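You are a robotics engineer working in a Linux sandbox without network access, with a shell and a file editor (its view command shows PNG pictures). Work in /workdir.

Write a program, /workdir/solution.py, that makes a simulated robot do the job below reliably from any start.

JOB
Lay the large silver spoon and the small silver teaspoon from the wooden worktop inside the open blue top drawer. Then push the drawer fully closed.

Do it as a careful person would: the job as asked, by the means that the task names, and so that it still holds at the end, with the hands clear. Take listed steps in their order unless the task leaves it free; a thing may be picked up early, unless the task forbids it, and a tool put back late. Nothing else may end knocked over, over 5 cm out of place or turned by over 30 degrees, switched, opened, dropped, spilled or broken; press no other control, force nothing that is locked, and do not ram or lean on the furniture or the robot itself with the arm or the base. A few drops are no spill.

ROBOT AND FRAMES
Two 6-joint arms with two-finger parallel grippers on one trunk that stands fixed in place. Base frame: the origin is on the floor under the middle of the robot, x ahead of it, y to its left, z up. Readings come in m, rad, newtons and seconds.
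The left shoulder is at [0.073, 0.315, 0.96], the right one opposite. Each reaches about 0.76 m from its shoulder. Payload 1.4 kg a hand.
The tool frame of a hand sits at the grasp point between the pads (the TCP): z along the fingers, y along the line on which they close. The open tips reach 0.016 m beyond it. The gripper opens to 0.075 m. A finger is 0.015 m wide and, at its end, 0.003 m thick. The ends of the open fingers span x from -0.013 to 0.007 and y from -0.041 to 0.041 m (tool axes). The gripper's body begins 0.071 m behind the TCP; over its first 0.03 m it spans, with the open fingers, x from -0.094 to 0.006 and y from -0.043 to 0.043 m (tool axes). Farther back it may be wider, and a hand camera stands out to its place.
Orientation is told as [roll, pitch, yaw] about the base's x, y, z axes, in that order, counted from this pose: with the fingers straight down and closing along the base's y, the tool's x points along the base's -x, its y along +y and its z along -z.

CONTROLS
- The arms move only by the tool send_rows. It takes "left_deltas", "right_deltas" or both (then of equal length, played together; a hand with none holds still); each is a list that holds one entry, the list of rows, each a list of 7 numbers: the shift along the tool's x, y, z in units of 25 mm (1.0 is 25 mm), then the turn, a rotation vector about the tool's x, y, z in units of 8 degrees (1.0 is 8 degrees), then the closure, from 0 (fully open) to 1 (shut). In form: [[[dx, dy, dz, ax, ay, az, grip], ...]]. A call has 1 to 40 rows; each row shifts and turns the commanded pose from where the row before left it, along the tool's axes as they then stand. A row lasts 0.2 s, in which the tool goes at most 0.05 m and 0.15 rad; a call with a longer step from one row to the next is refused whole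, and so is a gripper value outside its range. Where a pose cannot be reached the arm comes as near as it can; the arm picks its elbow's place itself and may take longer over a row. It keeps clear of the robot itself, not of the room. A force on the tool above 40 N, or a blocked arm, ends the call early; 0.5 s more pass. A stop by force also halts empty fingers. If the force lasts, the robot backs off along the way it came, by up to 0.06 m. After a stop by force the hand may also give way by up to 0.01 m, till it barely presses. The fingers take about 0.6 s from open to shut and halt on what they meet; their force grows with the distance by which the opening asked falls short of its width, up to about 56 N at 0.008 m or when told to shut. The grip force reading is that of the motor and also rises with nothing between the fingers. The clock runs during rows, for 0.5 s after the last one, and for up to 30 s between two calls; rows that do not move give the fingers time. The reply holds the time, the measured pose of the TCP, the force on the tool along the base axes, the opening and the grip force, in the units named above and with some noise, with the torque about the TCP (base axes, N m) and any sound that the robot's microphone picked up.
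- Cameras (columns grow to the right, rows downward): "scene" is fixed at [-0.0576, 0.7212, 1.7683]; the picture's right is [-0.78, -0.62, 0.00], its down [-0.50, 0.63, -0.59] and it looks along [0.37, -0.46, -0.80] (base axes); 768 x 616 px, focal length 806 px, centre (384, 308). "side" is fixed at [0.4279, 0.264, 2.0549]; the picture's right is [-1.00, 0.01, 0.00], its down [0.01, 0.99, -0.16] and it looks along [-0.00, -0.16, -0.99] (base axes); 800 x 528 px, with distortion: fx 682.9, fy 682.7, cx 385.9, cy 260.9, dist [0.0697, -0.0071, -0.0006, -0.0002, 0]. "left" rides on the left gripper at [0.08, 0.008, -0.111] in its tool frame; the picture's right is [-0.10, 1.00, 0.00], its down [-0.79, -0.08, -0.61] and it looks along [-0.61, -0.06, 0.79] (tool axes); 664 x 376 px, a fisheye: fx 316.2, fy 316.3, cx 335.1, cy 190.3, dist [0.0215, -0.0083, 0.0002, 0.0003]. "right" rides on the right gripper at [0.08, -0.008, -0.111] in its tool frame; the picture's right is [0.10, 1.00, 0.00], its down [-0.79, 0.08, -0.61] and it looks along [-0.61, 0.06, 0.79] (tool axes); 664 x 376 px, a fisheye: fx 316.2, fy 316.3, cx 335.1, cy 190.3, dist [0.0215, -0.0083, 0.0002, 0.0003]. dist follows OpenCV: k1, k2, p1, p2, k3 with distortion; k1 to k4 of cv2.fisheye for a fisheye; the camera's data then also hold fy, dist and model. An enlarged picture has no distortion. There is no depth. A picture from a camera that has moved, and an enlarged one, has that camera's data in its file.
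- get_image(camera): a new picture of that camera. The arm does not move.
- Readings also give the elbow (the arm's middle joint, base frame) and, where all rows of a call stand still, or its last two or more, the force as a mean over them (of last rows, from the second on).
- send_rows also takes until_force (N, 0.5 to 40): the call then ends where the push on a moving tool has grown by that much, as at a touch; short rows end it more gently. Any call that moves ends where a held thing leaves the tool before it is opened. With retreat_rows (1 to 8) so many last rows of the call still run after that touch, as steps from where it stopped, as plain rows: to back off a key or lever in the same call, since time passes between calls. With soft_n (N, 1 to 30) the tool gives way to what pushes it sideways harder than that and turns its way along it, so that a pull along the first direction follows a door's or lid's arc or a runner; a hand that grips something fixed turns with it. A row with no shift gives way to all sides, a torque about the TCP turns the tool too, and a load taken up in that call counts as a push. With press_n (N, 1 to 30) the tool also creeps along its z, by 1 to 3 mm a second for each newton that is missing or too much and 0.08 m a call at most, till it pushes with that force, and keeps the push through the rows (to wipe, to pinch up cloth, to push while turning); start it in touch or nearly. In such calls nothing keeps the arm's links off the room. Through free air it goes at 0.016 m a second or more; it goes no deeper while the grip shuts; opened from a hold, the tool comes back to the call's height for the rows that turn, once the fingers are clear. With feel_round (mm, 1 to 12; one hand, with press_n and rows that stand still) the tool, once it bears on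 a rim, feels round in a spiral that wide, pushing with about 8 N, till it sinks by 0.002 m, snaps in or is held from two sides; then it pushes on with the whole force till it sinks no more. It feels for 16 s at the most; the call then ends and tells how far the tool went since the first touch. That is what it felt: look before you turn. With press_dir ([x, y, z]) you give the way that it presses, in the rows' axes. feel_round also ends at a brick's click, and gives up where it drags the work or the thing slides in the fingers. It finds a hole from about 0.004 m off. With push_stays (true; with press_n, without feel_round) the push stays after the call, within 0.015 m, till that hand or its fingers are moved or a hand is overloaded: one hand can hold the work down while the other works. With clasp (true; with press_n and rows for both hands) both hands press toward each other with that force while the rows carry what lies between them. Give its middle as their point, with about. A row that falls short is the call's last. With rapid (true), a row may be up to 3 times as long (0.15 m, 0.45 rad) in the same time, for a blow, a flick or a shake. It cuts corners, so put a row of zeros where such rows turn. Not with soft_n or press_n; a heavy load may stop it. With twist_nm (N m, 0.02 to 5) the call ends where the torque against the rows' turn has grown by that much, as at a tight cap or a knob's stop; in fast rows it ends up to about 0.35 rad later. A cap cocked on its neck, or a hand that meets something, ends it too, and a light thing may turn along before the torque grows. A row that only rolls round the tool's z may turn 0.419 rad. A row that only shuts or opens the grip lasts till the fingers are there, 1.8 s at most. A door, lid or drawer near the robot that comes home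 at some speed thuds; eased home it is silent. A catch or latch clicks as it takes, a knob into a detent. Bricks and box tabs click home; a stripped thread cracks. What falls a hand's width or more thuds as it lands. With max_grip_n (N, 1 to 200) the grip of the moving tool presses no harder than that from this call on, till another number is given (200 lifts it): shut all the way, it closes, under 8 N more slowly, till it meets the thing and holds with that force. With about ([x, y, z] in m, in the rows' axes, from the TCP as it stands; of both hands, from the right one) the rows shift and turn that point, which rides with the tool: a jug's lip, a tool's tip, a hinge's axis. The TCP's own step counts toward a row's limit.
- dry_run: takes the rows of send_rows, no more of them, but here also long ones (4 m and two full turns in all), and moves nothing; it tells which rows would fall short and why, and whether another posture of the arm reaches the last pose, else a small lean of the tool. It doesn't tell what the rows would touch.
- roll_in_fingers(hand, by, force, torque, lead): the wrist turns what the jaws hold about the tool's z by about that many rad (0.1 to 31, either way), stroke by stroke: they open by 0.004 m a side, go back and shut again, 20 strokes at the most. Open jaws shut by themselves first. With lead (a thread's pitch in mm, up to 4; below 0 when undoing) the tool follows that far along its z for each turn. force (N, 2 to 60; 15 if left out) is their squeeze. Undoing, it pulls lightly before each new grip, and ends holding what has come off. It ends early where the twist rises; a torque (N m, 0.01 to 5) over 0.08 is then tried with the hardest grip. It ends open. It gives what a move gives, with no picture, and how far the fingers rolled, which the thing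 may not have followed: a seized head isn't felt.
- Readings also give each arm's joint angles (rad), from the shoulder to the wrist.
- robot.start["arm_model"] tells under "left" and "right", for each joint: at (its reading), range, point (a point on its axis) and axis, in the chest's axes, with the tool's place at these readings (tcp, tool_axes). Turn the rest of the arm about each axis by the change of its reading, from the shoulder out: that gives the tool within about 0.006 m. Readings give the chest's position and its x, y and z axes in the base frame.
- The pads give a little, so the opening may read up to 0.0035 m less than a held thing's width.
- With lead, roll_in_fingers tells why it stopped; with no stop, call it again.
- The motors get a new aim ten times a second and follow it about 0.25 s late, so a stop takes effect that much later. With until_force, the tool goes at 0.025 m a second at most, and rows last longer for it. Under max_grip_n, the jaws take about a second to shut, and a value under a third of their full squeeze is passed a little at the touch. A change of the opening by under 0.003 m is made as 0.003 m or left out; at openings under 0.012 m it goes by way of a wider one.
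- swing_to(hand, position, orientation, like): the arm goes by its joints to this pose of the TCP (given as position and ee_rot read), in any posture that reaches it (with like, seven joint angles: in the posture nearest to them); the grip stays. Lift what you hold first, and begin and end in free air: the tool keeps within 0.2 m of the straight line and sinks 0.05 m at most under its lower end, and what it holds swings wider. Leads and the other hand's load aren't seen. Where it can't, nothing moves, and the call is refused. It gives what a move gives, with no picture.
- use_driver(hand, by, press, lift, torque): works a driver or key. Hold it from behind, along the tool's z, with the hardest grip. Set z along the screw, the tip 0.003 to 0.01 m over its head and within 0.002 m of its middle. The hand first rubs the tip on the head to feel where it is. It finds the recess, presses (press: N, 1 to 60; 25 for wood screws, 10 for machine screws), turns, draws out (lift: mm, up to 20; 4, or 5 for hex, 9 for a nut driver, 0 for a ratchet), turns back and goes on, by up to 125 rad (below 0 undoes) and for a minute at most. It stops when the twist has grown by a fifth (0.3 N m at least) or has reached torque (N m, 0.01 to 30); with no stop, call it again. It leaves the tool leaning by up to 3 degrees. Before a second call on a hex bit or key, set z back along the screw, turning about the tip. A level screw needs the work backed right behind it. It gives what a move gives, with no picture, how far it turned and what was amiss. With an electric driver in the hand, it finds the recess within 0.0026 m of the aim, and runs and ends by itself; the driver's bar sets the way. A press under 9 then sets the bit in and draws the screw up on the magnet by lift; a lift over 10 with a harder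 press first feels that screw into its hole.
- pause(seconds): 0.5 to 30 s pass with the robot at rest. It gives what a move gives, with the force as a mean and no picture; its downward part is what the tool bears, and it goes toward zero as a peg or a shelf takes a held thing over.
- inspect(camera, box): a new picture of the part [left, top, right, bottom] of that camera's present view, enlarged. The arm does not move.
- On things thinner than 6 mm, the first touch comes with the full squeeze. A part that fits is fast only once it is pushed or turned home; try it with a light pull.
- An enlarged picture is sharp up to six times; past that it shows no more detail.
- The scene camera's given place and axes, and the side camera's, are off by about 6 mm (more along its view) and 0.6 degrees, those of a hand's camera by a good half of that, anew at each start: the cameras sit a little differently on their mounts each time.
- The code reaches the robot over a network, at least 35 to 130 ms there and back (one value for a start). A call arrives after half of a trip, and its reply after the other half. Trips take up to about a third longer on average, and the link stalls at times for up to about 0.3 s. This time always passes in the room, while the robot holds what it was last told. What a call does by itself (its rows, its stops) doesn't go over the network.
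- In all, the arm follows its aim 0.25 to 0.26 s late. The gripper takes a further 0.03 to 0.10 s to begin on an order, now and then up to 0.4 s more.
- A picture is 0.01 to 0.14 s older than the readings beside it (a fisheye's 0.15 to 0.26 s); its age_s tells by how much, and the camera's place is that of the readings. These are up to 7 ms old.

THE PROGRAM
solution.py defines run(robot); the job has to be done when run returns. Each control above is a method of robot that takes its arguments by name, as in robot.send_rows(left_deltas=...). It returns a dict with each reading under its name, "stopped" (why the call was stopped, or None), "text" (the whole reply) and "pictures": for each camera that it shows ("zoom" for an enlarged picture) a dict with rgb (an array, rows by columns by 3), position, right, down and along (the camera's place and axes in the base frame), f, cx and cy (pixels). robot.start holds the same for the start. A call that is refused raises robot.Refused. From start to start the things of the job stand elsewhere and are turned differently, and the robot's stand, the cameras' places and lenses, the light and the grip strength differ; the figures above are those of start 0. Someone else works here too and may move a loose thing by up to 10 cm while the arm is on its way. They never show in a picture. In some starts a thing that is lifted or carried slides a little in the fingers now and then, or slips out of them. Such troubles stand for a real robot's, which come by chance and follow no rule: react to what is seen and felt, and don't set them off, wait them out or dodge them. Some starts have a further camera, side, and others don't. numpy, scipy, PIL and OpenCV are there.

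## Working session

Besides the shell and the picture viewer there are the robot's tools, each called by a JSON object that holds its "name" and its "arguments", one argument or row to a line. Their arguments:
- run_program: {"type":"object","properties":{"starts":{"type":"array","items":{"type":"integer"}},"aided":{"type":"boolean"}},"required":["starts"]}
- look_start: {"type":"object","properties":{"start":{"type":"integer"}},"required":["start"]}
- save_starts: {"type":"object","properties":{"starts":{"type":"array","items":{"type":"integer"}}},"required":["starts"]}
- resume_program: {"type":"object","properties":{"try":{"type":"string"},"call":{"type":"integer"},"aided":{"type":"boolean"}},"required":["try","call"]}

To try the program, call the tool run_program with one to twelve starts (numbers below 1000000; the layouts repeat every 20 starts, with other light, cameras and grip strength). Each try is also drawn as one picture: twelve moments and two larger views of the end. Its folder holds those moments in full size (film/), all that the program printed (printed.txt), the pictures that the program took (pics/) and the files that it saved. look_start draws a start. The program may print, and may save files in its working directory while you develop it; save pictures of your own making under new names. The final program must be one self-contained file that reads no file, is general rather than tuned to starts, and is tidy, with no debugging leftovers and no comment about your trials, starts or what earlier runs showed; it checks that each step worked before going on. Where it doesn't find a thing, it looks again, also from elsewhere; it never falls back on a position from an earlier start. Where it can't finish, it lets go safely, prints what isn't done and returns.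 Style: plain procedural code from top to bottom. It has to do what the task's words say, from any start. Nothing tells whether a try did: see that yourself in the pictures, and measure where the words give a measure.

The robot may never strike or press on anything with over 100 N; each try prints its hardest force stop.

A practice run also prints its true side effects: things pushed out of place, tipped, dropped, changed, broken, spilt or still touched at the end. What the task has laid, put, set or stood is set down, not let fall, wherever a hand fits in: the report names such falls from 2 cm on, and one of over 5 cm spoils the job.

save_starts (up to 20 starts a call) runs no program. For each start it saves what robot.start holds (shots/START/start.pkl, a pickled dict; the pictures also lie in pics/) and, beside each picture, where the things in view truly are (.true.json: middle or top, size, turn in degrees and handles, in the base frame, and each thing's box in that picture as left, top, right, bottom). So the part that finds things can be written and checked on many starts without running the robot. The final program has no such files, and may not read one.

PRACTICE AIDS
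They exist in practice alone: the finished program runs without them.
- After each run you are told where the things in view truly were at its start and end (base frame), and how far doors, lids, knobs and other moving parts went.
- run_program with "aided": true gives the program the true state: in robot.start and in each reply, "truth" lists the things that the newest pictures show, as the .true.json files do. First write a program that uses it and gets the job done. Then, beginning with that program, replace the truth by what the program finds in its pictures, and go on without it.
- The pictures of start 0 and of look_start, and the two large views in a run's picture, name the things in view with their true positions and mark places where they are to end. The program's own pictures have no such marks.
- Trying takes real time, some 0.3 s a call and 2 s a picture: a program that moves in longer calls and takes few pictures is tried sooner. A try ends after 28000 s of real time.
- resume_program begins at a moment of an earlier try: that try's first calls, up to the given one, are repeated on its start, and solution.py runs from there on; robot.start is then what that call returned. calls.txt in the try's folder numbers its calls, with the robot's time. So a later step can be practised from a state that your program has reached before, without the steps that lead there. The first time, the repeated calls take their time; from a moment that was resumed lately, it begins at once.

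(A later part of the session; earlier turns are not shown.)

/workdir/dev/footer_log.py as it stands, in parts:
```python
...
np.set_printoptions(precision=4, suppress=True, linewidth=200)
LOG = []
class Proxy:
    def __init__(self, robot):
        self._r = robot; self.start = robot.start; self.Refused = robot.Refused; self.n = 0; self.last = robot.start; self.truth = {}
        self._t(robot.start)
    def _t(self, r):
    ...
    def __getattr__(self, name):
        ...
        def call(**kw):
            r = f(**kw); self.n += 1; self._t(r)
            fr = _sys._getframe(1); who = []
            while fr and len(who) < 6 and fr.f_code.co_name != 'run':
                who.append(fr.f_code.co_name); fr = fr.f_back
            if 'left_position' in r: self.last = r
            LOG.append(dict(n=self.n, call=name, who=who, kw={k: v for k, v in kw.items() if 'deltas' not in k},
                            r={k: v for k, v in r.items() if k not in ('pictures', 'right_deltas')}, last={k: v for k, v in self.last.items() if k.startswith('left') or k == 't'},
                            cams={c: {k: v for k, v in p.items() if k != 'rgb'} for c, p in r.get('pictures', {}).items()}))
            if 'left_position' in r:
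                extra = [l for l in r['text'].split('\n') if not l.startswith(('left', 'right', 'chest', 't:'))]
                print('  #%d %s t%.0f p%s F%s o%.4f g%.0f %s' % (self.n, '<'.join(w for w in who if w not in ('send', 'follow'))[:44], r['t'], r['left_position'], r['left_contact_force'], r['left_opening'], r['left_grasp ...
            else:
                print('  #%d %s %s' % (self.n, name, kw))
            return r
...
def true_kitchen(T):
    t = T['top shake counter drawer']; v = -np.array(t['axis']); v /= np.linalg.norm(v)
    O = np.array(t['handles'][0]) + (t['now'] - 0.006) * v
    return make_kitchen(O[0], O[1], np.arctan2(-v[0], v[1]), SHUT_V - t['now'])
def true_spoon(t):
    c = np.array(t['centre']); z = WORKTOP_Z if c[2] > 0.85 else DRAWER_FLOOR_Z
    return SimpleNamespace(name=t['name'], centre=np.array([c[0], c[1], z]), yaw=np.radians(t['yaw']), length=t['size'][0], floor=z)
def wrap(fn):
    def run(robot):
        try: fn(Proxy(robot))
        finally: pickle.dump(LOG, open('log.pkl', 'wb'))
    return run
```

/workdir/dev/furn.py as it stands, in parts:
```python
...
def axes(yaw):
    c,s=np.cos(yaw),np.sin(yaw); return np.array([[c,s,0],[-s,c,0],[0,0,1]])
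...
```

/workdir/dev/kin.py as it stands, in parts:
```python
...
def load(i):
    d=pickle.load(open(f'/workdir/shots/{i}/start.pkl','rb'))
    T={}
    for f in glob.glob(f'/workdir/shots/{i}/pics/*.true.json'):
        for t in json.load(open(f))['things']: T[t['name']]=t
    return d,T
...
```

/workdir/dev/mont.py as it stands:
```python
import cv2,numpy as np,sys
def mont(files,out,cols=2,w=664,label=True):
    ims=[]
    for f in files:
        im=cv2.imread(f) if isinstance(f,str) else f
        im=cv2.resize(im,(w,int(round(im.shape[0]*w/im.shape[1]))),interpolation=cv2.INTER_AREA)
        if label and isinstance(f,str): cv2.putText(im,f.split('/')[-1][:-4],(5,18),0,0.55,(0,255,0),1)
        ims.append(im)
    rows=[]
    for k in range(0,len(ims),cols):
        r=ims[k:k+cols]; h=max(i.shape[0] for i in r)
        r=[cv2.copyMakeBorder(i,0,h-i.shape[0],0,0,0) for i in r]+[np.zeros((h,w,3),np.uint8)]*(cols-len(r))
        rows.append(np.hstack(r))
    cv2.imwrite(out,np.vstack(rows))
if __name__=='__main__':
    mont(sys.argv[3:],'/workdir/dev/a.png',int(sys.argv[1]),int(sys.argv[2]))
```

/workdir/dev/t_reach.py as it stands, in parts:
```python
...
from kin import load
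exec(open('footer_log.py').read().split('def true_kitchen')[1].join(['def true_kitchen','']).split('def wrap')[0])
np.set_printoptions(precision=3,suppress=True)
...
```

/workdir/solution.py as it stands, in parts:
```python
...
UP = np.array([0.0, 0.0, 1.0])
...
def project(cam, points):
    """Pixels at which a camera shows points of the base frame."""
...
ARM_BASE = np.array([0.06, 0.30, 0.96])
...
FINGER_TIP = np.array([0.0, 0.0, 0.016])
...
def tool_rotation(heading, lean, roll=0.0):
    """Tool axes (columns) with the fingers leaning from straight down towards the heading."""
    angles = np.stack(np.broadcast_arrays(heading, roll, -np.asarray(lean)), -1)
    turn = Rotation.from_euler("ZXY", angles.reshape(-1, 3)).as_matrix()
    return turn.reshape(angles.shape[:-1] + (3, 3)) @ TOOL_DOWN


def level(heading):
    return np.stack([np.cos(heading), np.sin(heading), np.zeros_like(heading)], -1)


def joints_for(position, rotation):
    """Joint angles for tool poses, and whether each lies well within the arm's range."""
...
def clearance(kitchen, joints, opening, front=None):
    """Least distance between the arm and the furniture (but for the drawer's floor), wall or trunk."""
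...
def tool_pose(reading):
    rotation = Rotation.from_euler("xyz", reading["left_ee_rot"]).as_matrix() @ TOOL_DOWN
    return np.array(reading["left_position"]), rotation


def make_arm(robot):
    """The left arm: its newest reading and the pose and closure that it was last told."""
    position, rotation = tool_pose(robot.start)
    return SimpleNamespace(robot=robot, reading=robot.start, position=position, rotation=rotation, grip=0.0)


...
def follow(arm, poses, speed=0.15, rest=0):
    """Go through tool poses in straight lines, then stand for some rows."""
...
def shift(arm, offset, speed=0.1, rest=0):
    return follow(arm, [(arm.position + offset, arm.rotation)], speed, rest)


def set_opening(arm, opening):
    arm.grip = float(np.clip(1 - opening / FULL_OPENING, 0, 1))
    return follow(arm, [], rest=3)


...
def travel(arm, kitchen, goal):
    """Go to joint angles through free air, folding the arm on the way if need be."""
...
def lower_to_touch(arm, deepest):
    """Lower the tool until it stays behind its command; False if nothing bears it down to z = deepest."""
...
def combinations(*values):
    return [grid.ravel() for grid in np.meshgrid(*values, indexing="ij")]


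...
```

```bash
cd /workdir/dev; python3 - <<'E'
s=open('footer_log.py').read()
s=s.replace("LOG = []\n","LOG = []\n_F = open('trace.txt', 'w'); _print = print\ndef note(*a): _print(*a, file=_F, flush=True)\ndef print(*a): note(*a); _print(*a)\n")
s=s.replace("print('  #%d","note('  #%d")
open('footer_log.py','w').write(s)
E
cat > footer_rake.py <<'E'
def plan_rake(kitchen, spoon, alongs):
    k, turn, lean, twist = combinations(np.arange(len(alongs)), np.radians(np.arange(-30, 31, 10)), np.radians(np.arange(30, 70, 2)), np.radians(np.arange(-90, 91, 15)))
    along = np.array(alongs)[k]
    tip = spoon.centre + np.outer(along * spoon.length, level(spoon.yaw)) + 0.002 * UP
    out = spoon.centre - ARM_BASE
    rotation = tool_rotation(np.arctan2(out[1], out[0]) + turn, lean) @ Rotation.from_rotvec(np.outer(twist, UP)).as_matrix()
    position = tip - rotation @ FINGER_TIP
    pull = -0.1 * kitchen.axes[0]
    joints, possible = joints_for(position, rotation)
    for o in (0.035 * UP, pull, pull + 0.04 * UP): possible &= joints_for(position + o, rotation)[1]
    room = clearance(kitchen, joints, 0.0)
    cost = 3 * k + ((np.degrees(lean) - 30) / 15) ** 2 + (np.degrees(twist) / 60) ** 2 + (np.maximum(0.015 - room, 0) / 0.004) ** 2
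    possible &= room > 0.002
    if not possible.any(): return None
    b = np.argmin(np.where(possible, cost, np.inf))
    print('rake', along[b], np.degrees([turn[b], lean[b], twist[b]]).round(), room[b].round(4))
    return position[b], rotation[b], pull
def aided(robot):
    arm = make_arm(robot); T = robot.truth; 
    shift(arm, UP * max(0.0, 1.0 - arm.position[2]))
    robot.get_image(camera='scene'); kitchen = true_kitchen(T)
    def tell(n, w=''): t = T[n]; print('   TRUE', w, n, t['centre'], t['yaw'], t['tilt'], 'z', arm.reading['left_position'][2], 'F', arm.reading['left_contact_force'])
    name = max(('spoon', 'teaspoon'), key=lambda n: np.linalg.norm(np.array(T[n]['centre']) - ARM_BASE))
    set_opening(arm, 0.0); done = 0
    for attempt in range(4):
        spoon = true_spoon(T[name]); tell(name)
        near_bowl = level(spoon.yaw) @ (spoon.centre - ARM_BASE) < 0
        plan = plan_rake(kitchen, spoon, (0.33, 0.4) if near_bowl else (-0.33, -0.43))
        if plan is None: print('no plan'); break
        p, R, pull = plan
        travel(arm, kitchen, joints_for(p + pull / 2 + 0.07 * UP, R)[0]); robot.get_image(camera='left')
        follow(arm, [(p + 0.035 * UP, R)], 0.1, rest=1); robot.get_image(camera='left')
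        if np.linalg.norm(true_spoon(T[name]).centre - spoon.centre) > 0.01: tell(name, 'moved'); shift(arm, pull / 2 + 0.04 * UP); continue
        ok = lower_to_touch(arm, p[2] - 0.03); print('touch', ok, tool_pose(arm.reading)[0] - p); tell(name); robot.get_image(camera='left')
        cam = robot.start['pictures']['scene'] if 'scene' in robot.start.get('pictures', {}) else robot.get_image(camera='scene')['pictures']['scene']
        x, y = project(cam, p); robot.inspect(camera='scene', box=[int(max(0, x - 90)), int(max(0, y - 70)), int(x + 90), int(y + 70)])
        for k in range(2): shift(arm, pull / 2, 0.04); tell(name, 'drag')
        robot.get_image(camera='left')
        shift(arm, 0.05 * UP, 0.05); tell(name, 'after'); done += 1
        if done == 1: break
run = wrap(aided)
E
cat parts/*.py footer_log.py footer_rake.py > ../solution.py
```

```text
(no output)
```

{"name": "resume_program", "arguments": {
  "try": "009_start109",
  "call": 37,
  "aided": true
}}

```text
start 109: the program ran to its end; ended at 59 s after 18 calls; force stops 0; side effects: none; picture: runs/010_start109/film.png
truly, at the start (base frame, m): spoon middle [0.677, 0.118, 0.919], turned -33.0 degrees; top shake counter drawer inside top [0.71, 0.027, 0.76], turned -45.0 degrees; teaspoon middle [0.735, 0.165, 0.917], turned 138.0 degrees; top shake counter drawer middle [0.663, -0.02, 0.778], slid to 0.32 (shut 0.0, open 0.475); gym towel middle [0.614, -0.465, 1.132], its own corners [[0.709, -0.363, 1.019], [0.515, -0.546, 1.032], [0.526, -0.564, 1.026], [0.716, -0.38, 1.037]], 12% lying open; shaker cup middle [0.693, 0.481, 0.985], turned 135.0 degrees
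truly, at the end (base frame, m): spoon middle [0.677, 0.118, 0.919], turned -33.0 degrees; top shake counter drawer inside top [0.71, 0.027, 0.76], turned -45.0 degrees; teaspoon middle [0.721, 0.178, 0.917], turned 139.0 degrees; top shake counter drawer middle [0.663, -0.02, 0.778], slid to 0.32 (shut 0.0, open 0.475); whey tablet middle [0.811, 0.243, 0.922], turned -175.0 degrees; whey tablet middle [0.8, 0.281, 0.922], turned 135.0 degrees; whey tablet dish middle [0.817, 0.265, 0.917], turned 135.0 degrees; whey tablet middle [0.839, 0.271, 0.922], turned -125.0 degrees; shaker cup middle [0.778, 0.424, 0.985], turned 135.0 degrees; shaker lid middle [0.778, 0.424, 1.077], turned 135.0 degrees; shaker cup middle [0.693, 0.481, 0.985], turned 135.0 degrees; shake mixer power switch middle [0.949, 0.267, 0.978], slid to 0.0 (shut 0.0, open 0.016); shaker lid middle [0.693, 0.481, 1.077], turned 135.0 degrees; soda bottle middle [0.884, 0.007, 1.01], turned 135.0 degrees; shake mixer middle [1.004, 0.311, 0.94], turned -45.0 degrees; shake mixer cup holder middle [1.018, 0.325, 0.98], turned to -0.0 degrees (shut 0.0, open 360.0)
truly, parts that move: top shake counter drawer slides from 0 (shut) to 475 (open) mm: 320 at the start, 320 to 320 on the way, 320 at the end; shake mixer power switch slides from 0 (shut) to 16 (open) mm: 0 at the start, 0 to 0 on the way, 0 at the end; second shake counter drawer slides from 0 (shut) to 475 (open) mm: 0 at the start, 0 to 0 on the way, 0 at the end; shake mixer cup holder turns from 0 (shut) to 360 (open) degrees: -0 at the start, -0 to -0 on the way, -0 at the end
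   TRUE  teaspoon [0.791, 0.112, 0.917] 138.0 0 z 1.0015 F [0.3, -0.8, -0.2]
rake 0.33 [-10.  54.  75.] 0.0201
touch True [ 0.0063 -0.0015  0.0124]
   TRUE  teaspoon [0.793, 0.114, 0.917] 138.0 16 z 0.9338 F [9.2, -2.1, 1.5]
   TRUE drag teaspoon [0.758, 0.142, 0.917] 138.0 16 z 0.9333 F [10.4, -2.7, 1.1]
   TRUE drag teaspoon [0.723, 0.178, 0.917] 139.0 15 z 0.9325 F [7.4, -1.7, 1.6]
   TRUE after teaspoon [0.721, 0.178, 0.917] 139.0 5 z 0.9621 F [-0.5, 0.1, -2.5]
```

{"name": "run_program", "arguments": {
  "starts": [117,112],
  "aided": true
}}

```text
start 117: the program ran to its end; ended at 21 s after 17 calls; force stops 0; side effects: none; picture: runs/011_start117/film.png
truly, at the start (base frame, m): spoon middle [0.764, 0.124, 0.919], turned -36.0 degrees; top shake counter drawer inside top [0.71, 0.027, 0.76], turned -45.0 degrees; teaspoon middle [0.636, 0.189, 0.917], turned -126.0 degrees; top shake counter drawer middle [0.663, -0.02, 0.778], slid to 0.32 (shut 0.0, open 0.475); gym towel middle [0.614, -0.465, 1.132], its own corners [[0.709, -0.363, 1.019], [0.515, -0.546, 1.032], [0.526, -0.564, 1.026], [0.716, -0.38, 1.037]], 12% lying open; shaker cup middle [0.693, 0.481, 0.985], turned 135.0 degrees
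truly, at the end (base frame, m): spoon middle [0.764, 0.125, 0.919], turned -35.0 degrees; top shake counter drawer inside top [0.71, 0.027, 0.76], turned -45.0 degrees; teaspoon middle [0.616, 0.205, 0.917], turned -112.0 degrees; top shake counter drawer middle [0.663, -0.02, 0.778], slid to 0.32 (shut 0.0, open 0.475); whey tablet middle [0.8, 0.281, 0.922], turned 135.0 degrees; whey tablet middle [0.811, 0.243, 0.922], turned -175.0 degrees; whey tablet dish middle [0.817, 0.265, 0.917], turned 135.0 degrees; whey tablet middle [0.839, 0.271, 0.922], turned -125.0 degrees; shaker cup middle [0.778, 0.424, 0.985], turned 135.0 degrees; shake mixer power switch middle [0.949, 0.267, 0.978], slid to 0.0 (shut 0.0, open 0.016); soda bottle middle [0.884, 0.007, 1.01], turned 135.0 degrees; gym towel middle [0.614, -0.465, 1.132], its own corners [[0.709, -0.363, 1.019], [0.515, -0.546, 1.032], [0.526, -0.564, 1.026], [0.716, -0.38, 1.037]], 12% lying open; shake mixer middle [1.004, 0.311, 0.94], turned -45.0 degrees; shake mixer cup holder middle [1.018, 0.325, 0.98], turned to -0.0 degrees (shut 0.0, open 360.0); pot of basil middle [0.835, 0.594, 1.035], turned 135.0 degrees
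truly, parts that move: top shake counter drawer slides from 0 (shut) to 475 (open) mm: 320 at the start, 320 to 320 on the way, 320 at the end; shake mixer power switch slides from 0 (shut) to 16 (open) mm: 0 at the start, 0 to 0 on the way, 0 at the end; shake mixer cup holder turns from 0 (shut) to 360 (open) degrees: -0 at the start, -0 to -0 on the way, -0 at the end
   TRUE  spoon [0.764, 0.124, 0.919] -36.0 0 z 0.9986 F [-0.9, -0.7, -2.2]
rake -0.33 [-10.  48.  45.] 0.0296
touch True [0.003  0.0012 0.011 ]
   TRUE  spoon [0.765, 0.125, 0.919] -35.0 14 z 0.9337 F [8.6, -1.2, 5.4]
   TRUE drag spoon [0.764, 0.125, 0.919] -35.0 14 z 0.934 F [7.5, -2.4, 1.2]
   TRUE drag spoon [0.764, 0.125, 0.919] -35.0 14 z 0.9336 F [6.5, -1.8, 2.3]
   TRUE after spoon [0.764, 0.125, 0.919] -35.0 14 z 0.9567 F [0.1, -1.7, -2.0]

start 112: the program ran to its end; ended at 24 s after 22 calls; force stops 0; side effects: none; picture: runs/011_start112/film.png
truly, at the start (base frame, m): spoon middle [0.729, 0.078, 0.919], turned 144.0 degrees; top shake counter drawer inside top [0.675, -0.009, 0.76], turned -45.0 degrees; teaspoon middle [0.588, 0.1, 0.917], turned 135.0 degrees; top shake counter drawer middle [0.628, -0.056, 0.778], slid to 0.32 (shut 0.0, open 0.475); gym towel middle [0.578, -0.5, 1.132], its own corners [[0.674, -0.398, 1.019], [0.48, -0.582, 1.032], [0.49, -0.6, 1.026], [0.68, -0.415, 1.037]], 12% lying open; shaker cup middle [0.658, 0.445, 0.985], turned 135.0 degrees
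truly, at the end (base frame, m): spoon middle [0.685, 0.23, 0.925], turned 153.0 degrees; top shake counter drawer inside top [0.675, -0.009, 0.76], turned -45.0 degrees; teaspoon middle [0.588, 0.1, 0.917], turned 135.0 degrees; top shake counter drawer middle [0.628, -0.056, 0.778], slid to 0.32 (shut 0.0, open 0.475); whey tablet middle [0.765, 0.246, 0.922], turned 135.0 degrees; shaker cup middle [0.742, 0.389, 0.985], turned 135.0 degrees; shaker cup middle [0.658, 0.445, 0.985], turned 135.0 degrees; whey tablet middle [0.776, 0.208, 0.922], turned -175.0 degrees; whey tablet dish middle [0.781, 0.23, 0.917], turned 135.0 degrees; whey tablet middle [0.804, 0.236, 0.922], turned -125.0 degrees; shaker lid middle [0.742, 0.389, 1.077], turned 135.0 degrees; shaker lid middle [0.658, 0.445, 1.077], turned 135.0 degrees; shake mixer power switch middle [0.914, 0.232, 0.978], slid to 0.0 (shut 0.0, open 0.016); pot of basil middle [0.799, 0.558, 1.035], turned 135.0 degrees; shake mixer middle [0.969, 0.276, 0.94], turned -45.0 degrees; gym towel middle [0.578, -0.5, 1.132], its own corners [[0.674, -0.398, 1.019], [0.48, -0.582, 1.032], [0.49, -0.6, 1.026], [0.68, -0.415, 1.037]], 12% lying open
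truly, parts that move: top shake counter drawer slides from 0 (shut) to 475 (open) mm: 320 at the start, 320 to 320 on the way, 320 at the end; shake mixer power switch slides from 0 (shut) to 16 (open) mm: 0 at the start, 0 to 0 on the way, 0 at the end; shake mixer cup holder turns from 0 (shut) to 360 (open) degrees: -0 at the start, -0 to -0 on the way, -0 at the end
   TRUE  spoon [0.729, 0.078, 0.919] 144.0 0 z 0.9957 F [0.1, 0.3, -1.6]
rake 0.33 [ 0. 46. 15.] 0.0227
   TRUE moved spoon [0.743, 0.175, 0.919] 151.0 1 z 0.9633 F [-9.1, 2.8, -1.5]
   TRUE  spoon [0.743, 0.175, 0.919] 151.0 0 z 0.9927 F [8.5, -2.7, 3.8]
rake 0.33 [-10.  44.  15.] 0.0281
touch True [0.0091 0.0012 0.0085]
   TRUE  spoon [0.745, 0.176, 0.919] 154.0 17 z 0.932 F [11.2, -0.6, 5.3]
   TRUE drag spoon [0.717, 0.193, 0.924] 149.0 18 z 0.9317 F [8.0, -1.4, 2.9]
   TRUE drag spoon [0.687, 0.23, 0.935] 151.0 41 z 0.9308 F [8.9, -0.4, 3.1]
   TRUE after spoon [0.685, 0.23, 0.925] 153.0 17 z 0.9573 F [-3.2, -0.7, -3.3]
```

```bash
cd /workdir; ls runs/010_start109/pics/*.png runs/011_start117/pics/*.png | grep -v 000_ | tr '\n' ' '; A=($(ls runs/011_start117/pics/*_left.png)); B=($(ls runs/011_start112/pics/*_left.png)); C=($(ls runs/010_start109/pics/*_left.png)); python3 dev/mont.py 3 600 ${A[2]} ${A[3]} runs/011_start117/pics/*zoom.png ${C[-3]} ${C[-2]} $(ls runs/010_start109/pics/*zoom.png | tail -1) ${B[-2]} ${B[-1]} runs/011_start112/pics/*zoom.png
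```

```text
runs/010_start109/pics/047_scene.png runs/010_start109/pics/051_left.png runs/010_start109/pics/053_left.png runs/010_start109/pics/059_left.png runs/010_start109/pics/060_scene.png runs/010_start109/pics/061_zoom.png runs/010_start109/pics/064_left.png runs/011_start117/pics/002_scene.png runs/011_start117/pics/006_left.png runs/011_start117/pics/008_left.png runs/011_start117/pics/014_left.png runs/011_start117/pics/015_zoom.png runs/011_start117/pics/019_left.png 
```

View /workdir/dev/a.png

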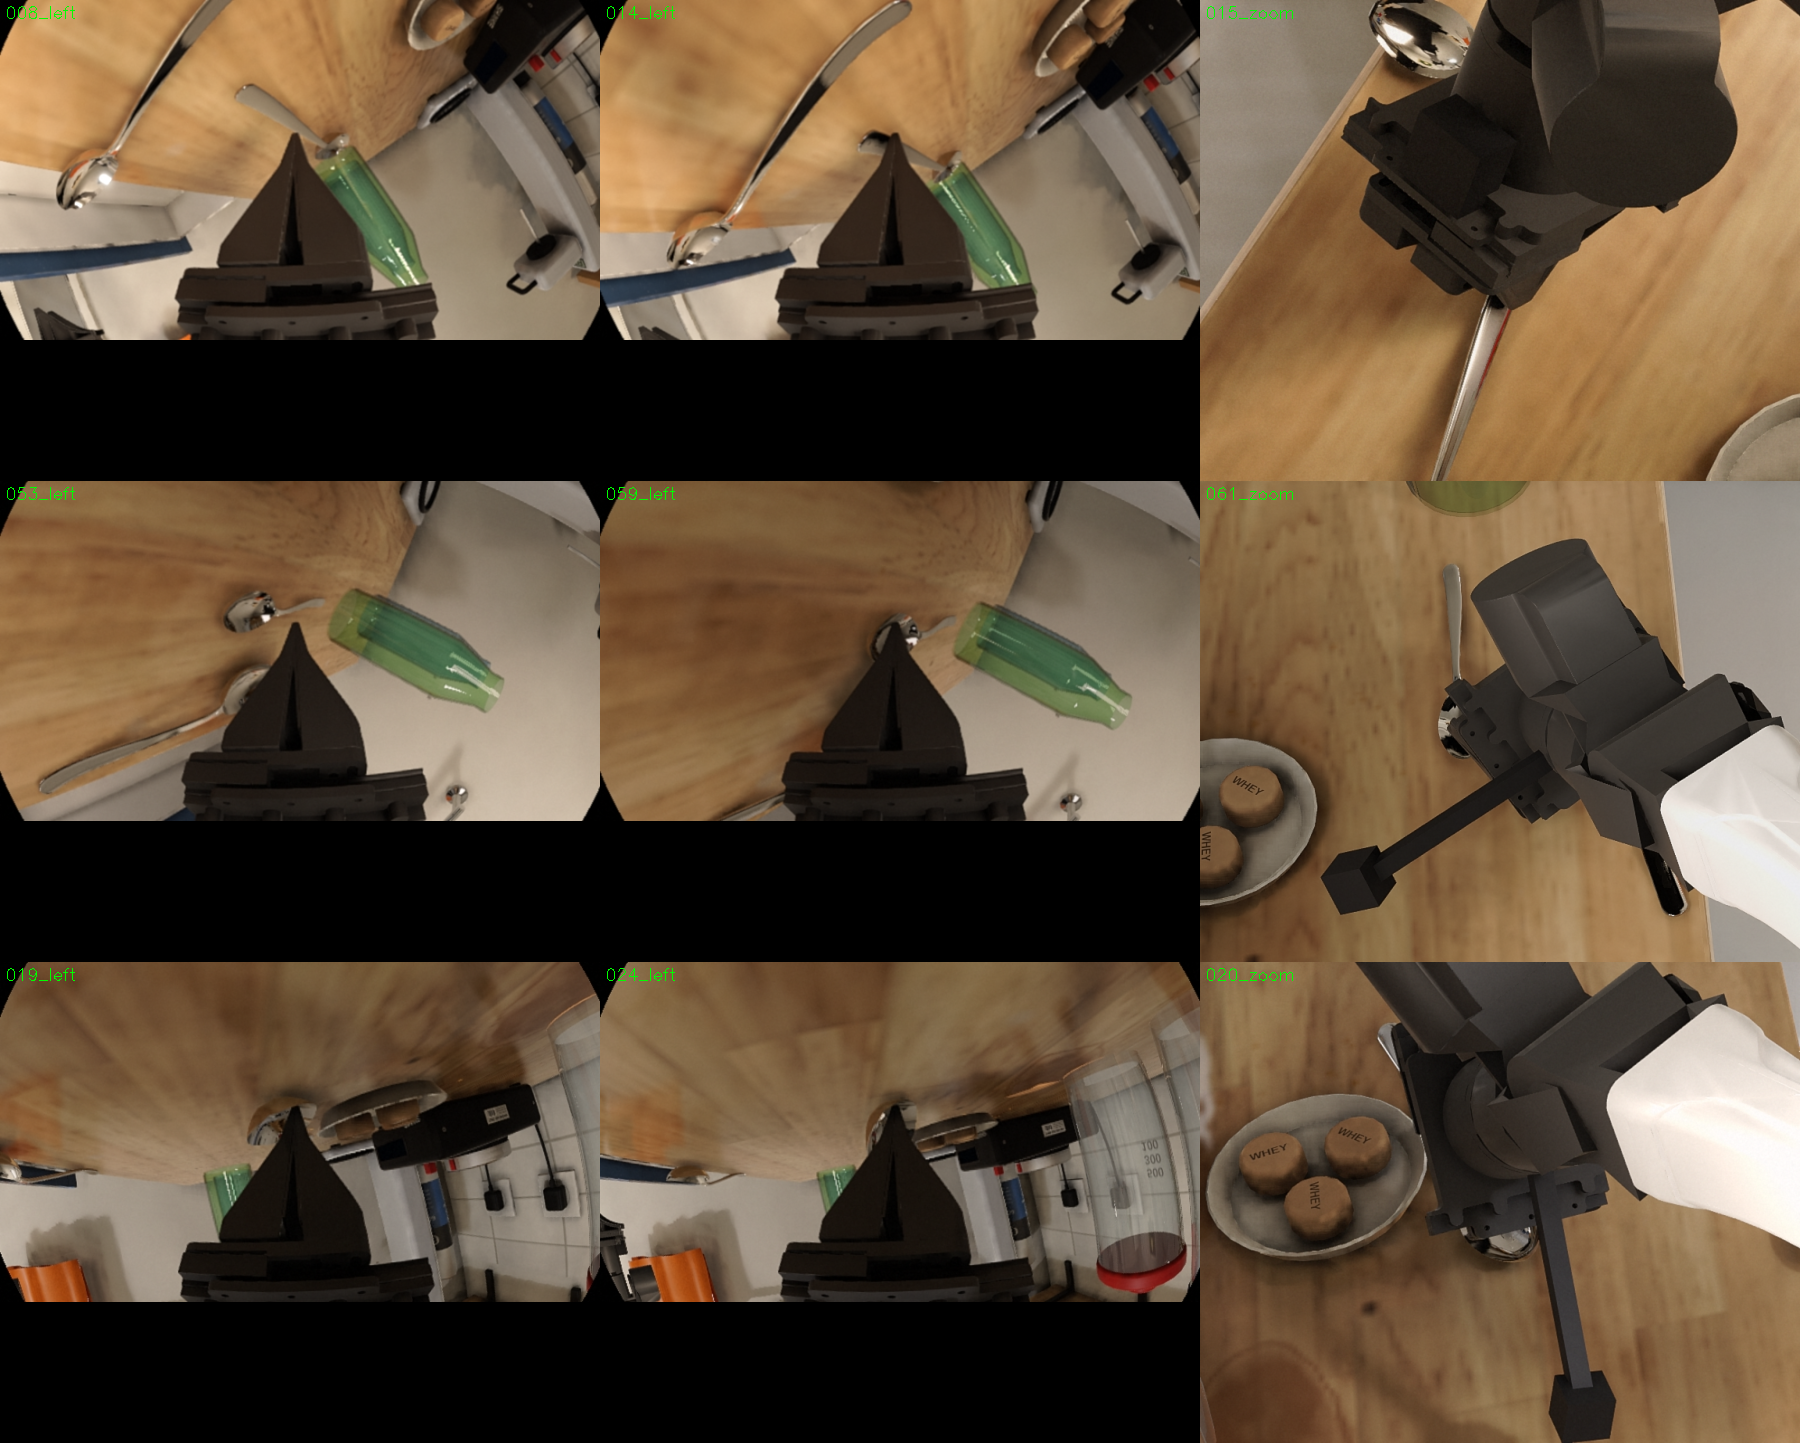

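```bash
cd /workdir/dev; cat > footer_rake2.py <<'E'
def aided(robot):
    arm = make_arm(robot); T = robot.truth; 
    shift(arm, UP * max(0.0, 1.0 - arm.position[2])); kitchen = true_kitchen(T)
    def tell(n, w=''): t = T[n]; return '%s %s %s z%.4f' % (t['centre'][:2], t['yaw'], t['tilt'], arm.reading['left_position'][2])
    name = 'spoon'; set_opening(arm, 0.0); first = True
    for twist, along, off in ((-90, -0.38, 0), (-90, -0.38, 0.004), (-90, -0.38, -0.004), (-90, -0.38, -0.008), (-90, -0.38, 0.008), (90, -0.38, 0), (90, -0.38, -0.004), (0, -0.38, 0), (0, -0.38, -0.004)):
        for again in range(2):
            spoon = true_spoon(T[name]); out = spoon.centre - ARM_BASE
            tip = spoon.centre + along * spoon.length * level(spoon.yaw) + off * level(spoon.yaw + np.pi / 2) + 0.002 * UP
            R = tool_rotation(np.arctan2(out[1], out[0]), np.radians(54 if twist else 46)) @ Rotation.from_rotvec(np.radians(twist) * UP).as_matrix()
            p = tip - R @ FINGER_TIP
            j, ok = joints_for(p + 0.05 * UP, R)
            if not ok: break
            travel(arm, kitchen, j); follow(arm, [(p + 0.03 * UP, R)], 0.05)
            if np.linalg.norm(true_spoon(T[name]).centre - spoon.centre) < 0.01: break
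        if not ok: print(twist, 'unreachable'); continue
        a = tell(name); lower_to_touch(arm, p[2] - 0.03); b = tell(name); robot.get_image(camera='left')
        shift(arm, -0.02 * level(spoon.yaw), 0.03, rest=1); c = tell(name)
        print(twist, off, '|', a, '|', b, '|', c)
        shift(arm, 0.02 * level(spoon.yaw), 0.03, rest=1)
        shift(arm, 0.06 * UP, 0.08)
run = wrap(aided)
E
cat parts/*.py footer_log.py footer_rake2.py > ../solution.py
```

```text
(no output)
```

{"name": "run_program", "arguments": {
  "starts": [117],
  "aided": true
}}

```text
start 117: the program ran to its end; ended at 102 s after 73 calls; force stops 0; side effects: none; picture: runs/012_start117/film.png
truly, at the start (base frame, m): spoon middle [0.764, 0.124, 0.919], turned -36.0 degrees; top shake counter drawer inside top [0.71, 0.027, 0.76], turned -45.0 degrees; teaspoon middle [0.636, 0.189, 0.917], turned -126.0 degrees; top shake counter drawer middle [0.663, -0.02, 0.778], slid to 0.32 (shut 0.0, open 0.475); gym towel middle [0.614, -0.465, 1.132], its own corners [[0.709, -0.363, 1.019], [0.515, -0.546, 1.032], [0.526, -0.564, 1.026], [0.716, -0.38, 1.037]], 12% lying open; shaker cup middle [0.693, 0.481, 0.985], turned 135.0 degrees
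truly, at the end (base frame, m): spoon middle [0.768, 0.119, 0.919], turned -33.0 degrees; top shake counter drawer inside top [0.71, 0.027, 0.76], turned -45.0 degrees; teaspoon middle [0.636, 0.189, 0.917], turned -126.0 degrees; top shake counter drawer middle [0.663, -0.02, 0.778], slid to 0.32 (shut 0.0, open 0.475); whey tablet middle [0.811, 0.243, 0.922], turned -175.0 degrees; whey tablet middle [0.8, 0.281, 0.922], turned 135.0 degrees; whey tablet dish middle [0.817, 0.265, 0.917], turned 135.0 degrees; whey tablet middle [0.839, 0.271, 0.922], turned -125.0 degrees; soda bottle middle [0.884, 0.007, 1.01], turned 135.0 degrees; shaker cup middle [0.778, 0.424, 0.985], turned 135.0 degrees; shake mixer power switch middle [0.949, 0.267, 0.978], slid to 0.0 (shut 0.0, open 0.016); shake mixer middle [1.004, 0.311, 0.94], turned -45.0 degrees; soda bottle middle [0.962, -0.071, 1.01], turned 135.0 degrees; shake mixer cup holder middle [1.018, 0.325, 0.98], turned to -0.0 degrees (shut 0.0, open 360.0); gym towel middle [0.614, -0.465, 1.132], its own corners [[0.709, -0.363, 1.019], [0.515, -0.546, 1.032], [0.526, -0.564, 1.026], [0.716, -0.38, 1.037]], 12% lying open
truly, parts that move: top shake counter drawer slides from 0 (shut) to 475 (open) mm: 320 at the start, 320 to 320 on the way, 320 at the end; shake mixer power switch slides from 0 (shut) to 16 (open) mm: 0 at the start, 0 to 0 on the way, 0 at the end; shake mixer cup holder turns from 0 (shut) to 360 (open) degrees: -0 at the start, -0 to -0 on the way, -0 at the end; second shake counter drawer slides from 0 (shut) to 475 (open) mm: 0 at the start, 0 to 0 on the way, 0 at the end
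-90 0 | [0.764, 0.124] -36.0 0 z0.9615 | [0.765, 0.123] -36.0 0 z0.9282 | [0.757, 0.125] -35.0 0 z0.9284
-90 0.004 | [0.765, 0.123] -36.0 0 z0.9586 | [0.765, 0.122] -36.0 0 z0.9283 | [0.764, 0.121] -34.0 0 z0.9267
-90 -0.004 | [0.764, 0.121] -34.0 0 z0.9487 | [0.765, 0.12] -35.0 0 z0.9286 | [0.761, 0.122] -34.0 0 z0.9289
-90 -0.008 | [0.764, 0.12] -34.0 0 z0.9499 | [0.765, 0.12] -35.0 1 z0.9289 | [0.757, 0.123] -33.0 0 z0.9287
-90 0.008 | [0.765, 0.121] -34.0 0 z0.9591 | [0.765, 0.121] -34.0 0 z0.9289 | [0.766, 0.122] -33.0 14 z0.9269
90 0 | [0.766, 0.122] -33.0 14 z0.9593 | [0.767, 0.119] -33.0 0 z0.9328 | [0.758, 0.123] -32.0 1 z0.9329
90 -0.004 | [0.767, 0.119] -33.0 0 z0.9494 | [0.768, 0.118] -33.0 0 z0.9334 | [0.764, 0.12] -33.0 0 z0.9334
0 unreachable
0 unreachable
```

```bash
cd /workdir; grep -E "^  #(8|9|1[0-9]|2[0-9]|3[0-9]|5[0-9]) " runs/012_start117/trace.txt | cut -c1-110; A=($(ls runs/012_start117/pics/*_left.png)); python3 dev/mont.py 3 600 ${A[@]:1:6}
```

```text
  #8 shift<lower_to_touch<aided t15 p[0.6979, 0.1709, 0.9282] F[1.1, -0.6, 4.9] o0.0000 g40 
  #9 get_image {'camera': 'left'}
  #10 shift<aided t17 p[0.6872, 0.1751, 0.9284] F[5.5, -1.6, 1.0] o0.0000 g40 
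  #11 shift<aided t18 p[0.6976, 0.1704, 0.9275] F[-9.5, 1.2, 0.8] o0.0000 g39 
  #12 shift<aided t20 p[0.6937, 0.1711, 0.9578] F[-4.0, 1.4, -2.5] o0.0000 g40 
  #13 travel<aided t21 p[0.6973, 0.1715, 0.9688] F[2.1, -0.8, -2.0] o0.0000 g40 
  #14 aided t22 p[0.6973, 0.1716, 0.9586] F[0.9, -1.4, 2.1] o0.0000 g40 
  #15 shift<lower_to_touch<aided t23 p[0.6986, 0.171, 0.9516] F[4.8, 0.0, 2.6] o0.0000 g40 
  #16 shift<lower_to_touch<aided t24 p[0.6974, 0.1706, 0.9405] F[-4.0, 1.4, 2.0] o0.0000 g40 
  #17 shift<lower_to_touch<aided t26 p[0.6978, 0.1715, 0.9311] F[5.2, -1.0, 2.0] o0.0000 g40 
  #18 shift<lower_to_touch<aided t27 p[0.7003, 0.171, 0.9283] F[1.2, 0.9, 2.9] o0.0000 g40 
  #19 get_image {'camera': 'left'}
  #20 shift<aided t29 p[0.6911, 0.1784, 0.9267] F[6.7, -1.7, 0.4] o0.0000 g40 
  #21 shift<aided t30 p[0.6988, 0.1751, 0.9263] F[-8.7, 0.2, 2.4] o0.0000 g40 
  #22 shift<aided t32 p[0.6976, 0.1725, 0.9553] F[3.0, 1.2, -3.0] o0.0000 g40 
  #23 travel<aided t33 p[0.6917, 0.1613, 0.964] F[6.6, -1.2, 0.4] o0.0000 g39 
  #24 aided t34 p[0.6899, 0.1619, 0.9487] F[3.9, -0.3, 0.3] o0.0000 g40 
  #25 shift<lower_to_touch<aided t35 p[0.6907, 0.1616, 0.9466] F[1.5, 0.8, 1.3] o0.0000 g40 
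  #26 shift<lower_to_touch<aided t36 p[0.6903, 0.1612, 0.9401] F[0.1, 0.3, 0.8] o0.0000 g40 
  #27 shift<lower_to_touch<aided t38 p[0.6905, 0.1614, 0.9303] F[0.0, 0.7, 2.5] o0.0000 g40 
  #28 shift<lower_to_touch<aided t39 p[0.6945, 0.1606, 0.9286] F[1.4, 0.3, 3.1] o0.0000 g40 
  #29 get_image {'camera': 'left'}
  #30 shift<aided t41 p[0.6849, 0.1668, 0.9289] F[7.4, -1.9, -0.5] o0.0000 g40 
  #31 shift<aided t42 p[0.6948, 0.1625, 0.9282] F[-6.6, 1.5, 1.0] o0.0000 g40 
  #32 shift<aided t44 p[0.6914, 0.1631, 0.9558] F[-0.3, 0.2, -2.7] o0.0000 g40 
  #33 travel<aided t45 p[0.6905, 0.1584, 0.9623] F[5.9, -0.4, -0.4] o0.0000 g40 
  #34 aided t46 p[0.69, 0.1585, 0.9499] F[2.1, 0.6, 0.6] o0.0000 g40 
  #35 shift<lower_to_touch<aided t47 p[0.6901, 0.1585, 0.9462] F[1.2, -0.2, 0.8] o0.0000 g40 
  #36 shift<lower_to_touch<aided t48 p[0.6895, 0.1575, 0.9385] F[3.7, 0.7, 1.3] o0.0000 g40 
  #37 shift<lower_to_touch<aided t50 p[0.6903, 0.1576, 0.9295] F[-0.6, 0.4, 2.3] o0.0000 g41 
  #38 shift<lower_to_touch<aided t51 p[0.6934, 0.1581, 0.9289] F[2.6, -0.1, 2.2] o0.0000 g40 
  #39 get_image {'camera': 'left'}
  #50 shift<aided t65 p[0.6922, 0.1765, 0.9269] F[8.7, -1.7, -0.6] o0.0000 g40 
  #51 shift<aided t66 p[0.7001, 0.1727, 0.9262] F[-8.3, 1.8, 1.2] o0.0000 g40 
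  #52 shift<aided t68 p[0.6985, 0.1734, 0.9544] F[7.8, -0.8, -2.4] o0.0000 g40 
  #53 travel<aided t77 p[0.6237, 0.2072, 1.008] F[-7.2, 2.1, -2.6] o0.0000 g40 
  #54 travel<aided t78 p[0.6913, 0.1667, 0.9709] F[-9.3, 2.3, -0.4] o0.0000 g40 
  #55 aided t80 p[0.6952, 0.1664, 0.9593] F[-0.4, 0.4, 2.6] o0.0000 g39 
  #56 shift<lower_to_touch<aided t81 p[0.695, 0.1657, 0.9489] F[0.8, 0.6, 1.7] o0.0000 g40 
  #57 shift<lower_to_touch<aided t82 p[0.6956, 0.1653, 0.939] F[-0.3, 0.2, 1.6] o0.0000 g40 
  #58 shift<lower_to_touch<aided t83 p[0.6975, 0.1648, 0.9336] F[1.3, -0.2, 2.8] o0.0000 g40 
  #59 shift<lower_to_touch<aided t85 p[0.7007, 0.1639, 0.9328] F[-0.9, 0.2, 3.5] o0.0000 g40 
```

View /workdir/dev/a.png

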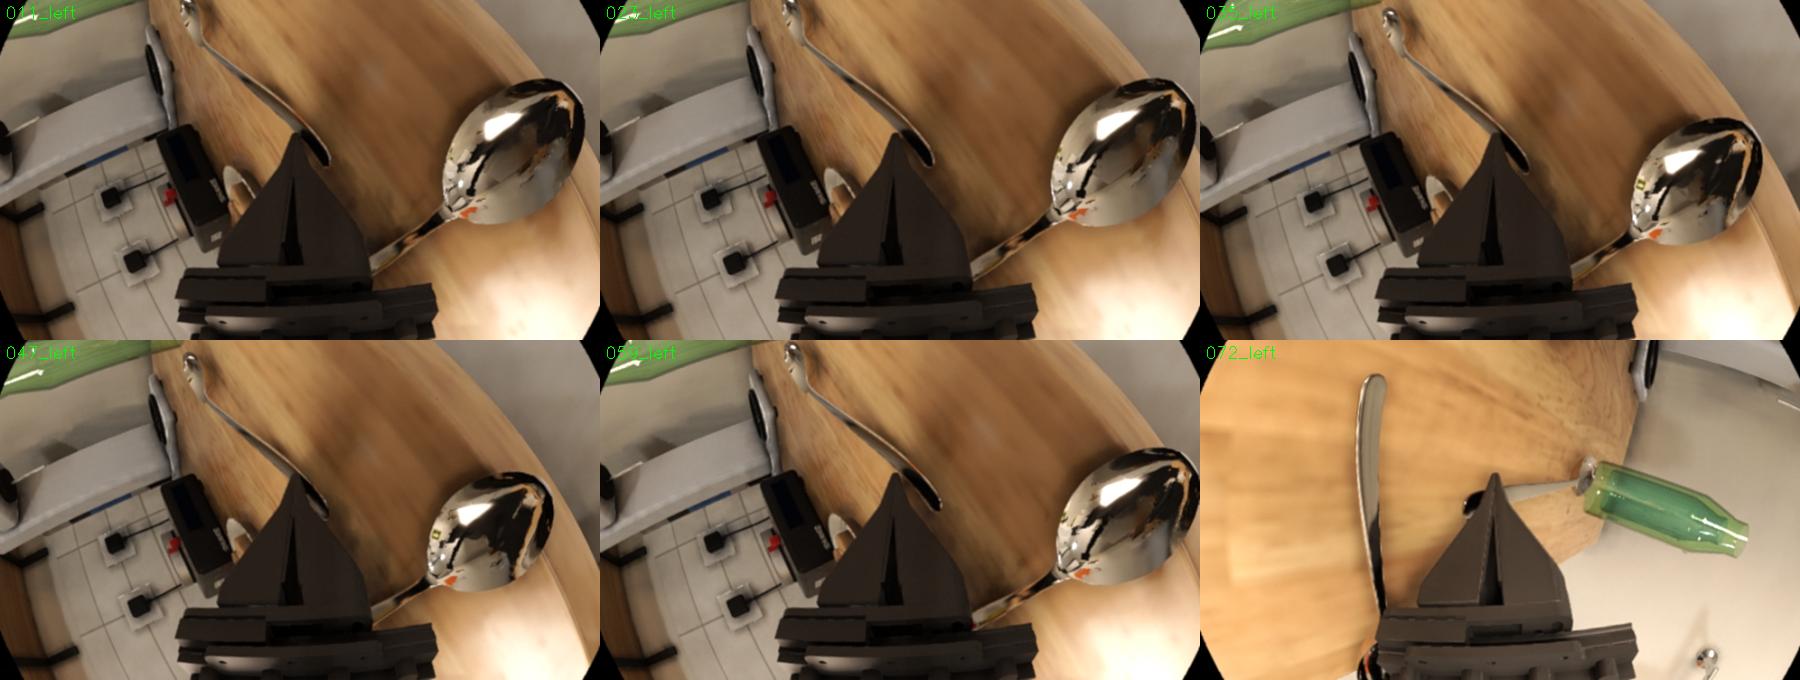

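```bash
cd /workdir/dev; cat > data.py <<'E'
import pickle, glob, cv2, numpy as np
from types import SimpleNamespace
def load_data(pattern='009_start*'):
    out=[]
    for f in sorted(glob.glob(f'/workdir/runs/{pattern}/data.pkl')):
        for k,d in enumerate(pickle.load(open(f,'rb'))):
            d['run']=f.split('/')[-2]; d['k']=k; d['id']='%s:%d:%s'%(d['run'].split('start')[1],k,d['tag']); d['kitchen']=SimpleNamespace(**d['kitchen']); out.append(d)
    return out
def pic(d):
    c={k:(np.array(v) if isinstance(v,list) else v) for k,v in d['cam'].items() if k!='jpg'}; c['rgb']=cv2.imdecode(d['cam']['jpg'],1); return c
E
python3 - <<'E'
from data import *
from mont import mont
D=load_data(); print(len(D)); print({k:v for k,v in D[0]['cam'].items() if k!='jpg'})
S=[d for d in D if d['run'].endswith(('100','103','106')) and d['tag'] in('S1','S2','S3','S4')]
mont([pic(d)['rgb'][:,:,::-1] for d in S],'a.png',4,500)
E
```

```text
174
{'position': array([0.1644, 0.2582, 1.1366]), 'right': array([0.506 , 0.8616, 0.0409]), 'down': array([ 0.3405, -0.2431,  0.9083]), 'along': array([ 0.7925, -0.4456, -0.4163]), 'f': 316.2, 'cx': 335.1, 'cy': 190.3, 'fy': 316.3, 'dist': array([ 0.0215, -0.0083,  0.0002,  0.0003]), 'model': 'fisheye', 'age_s': 0.191}
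```

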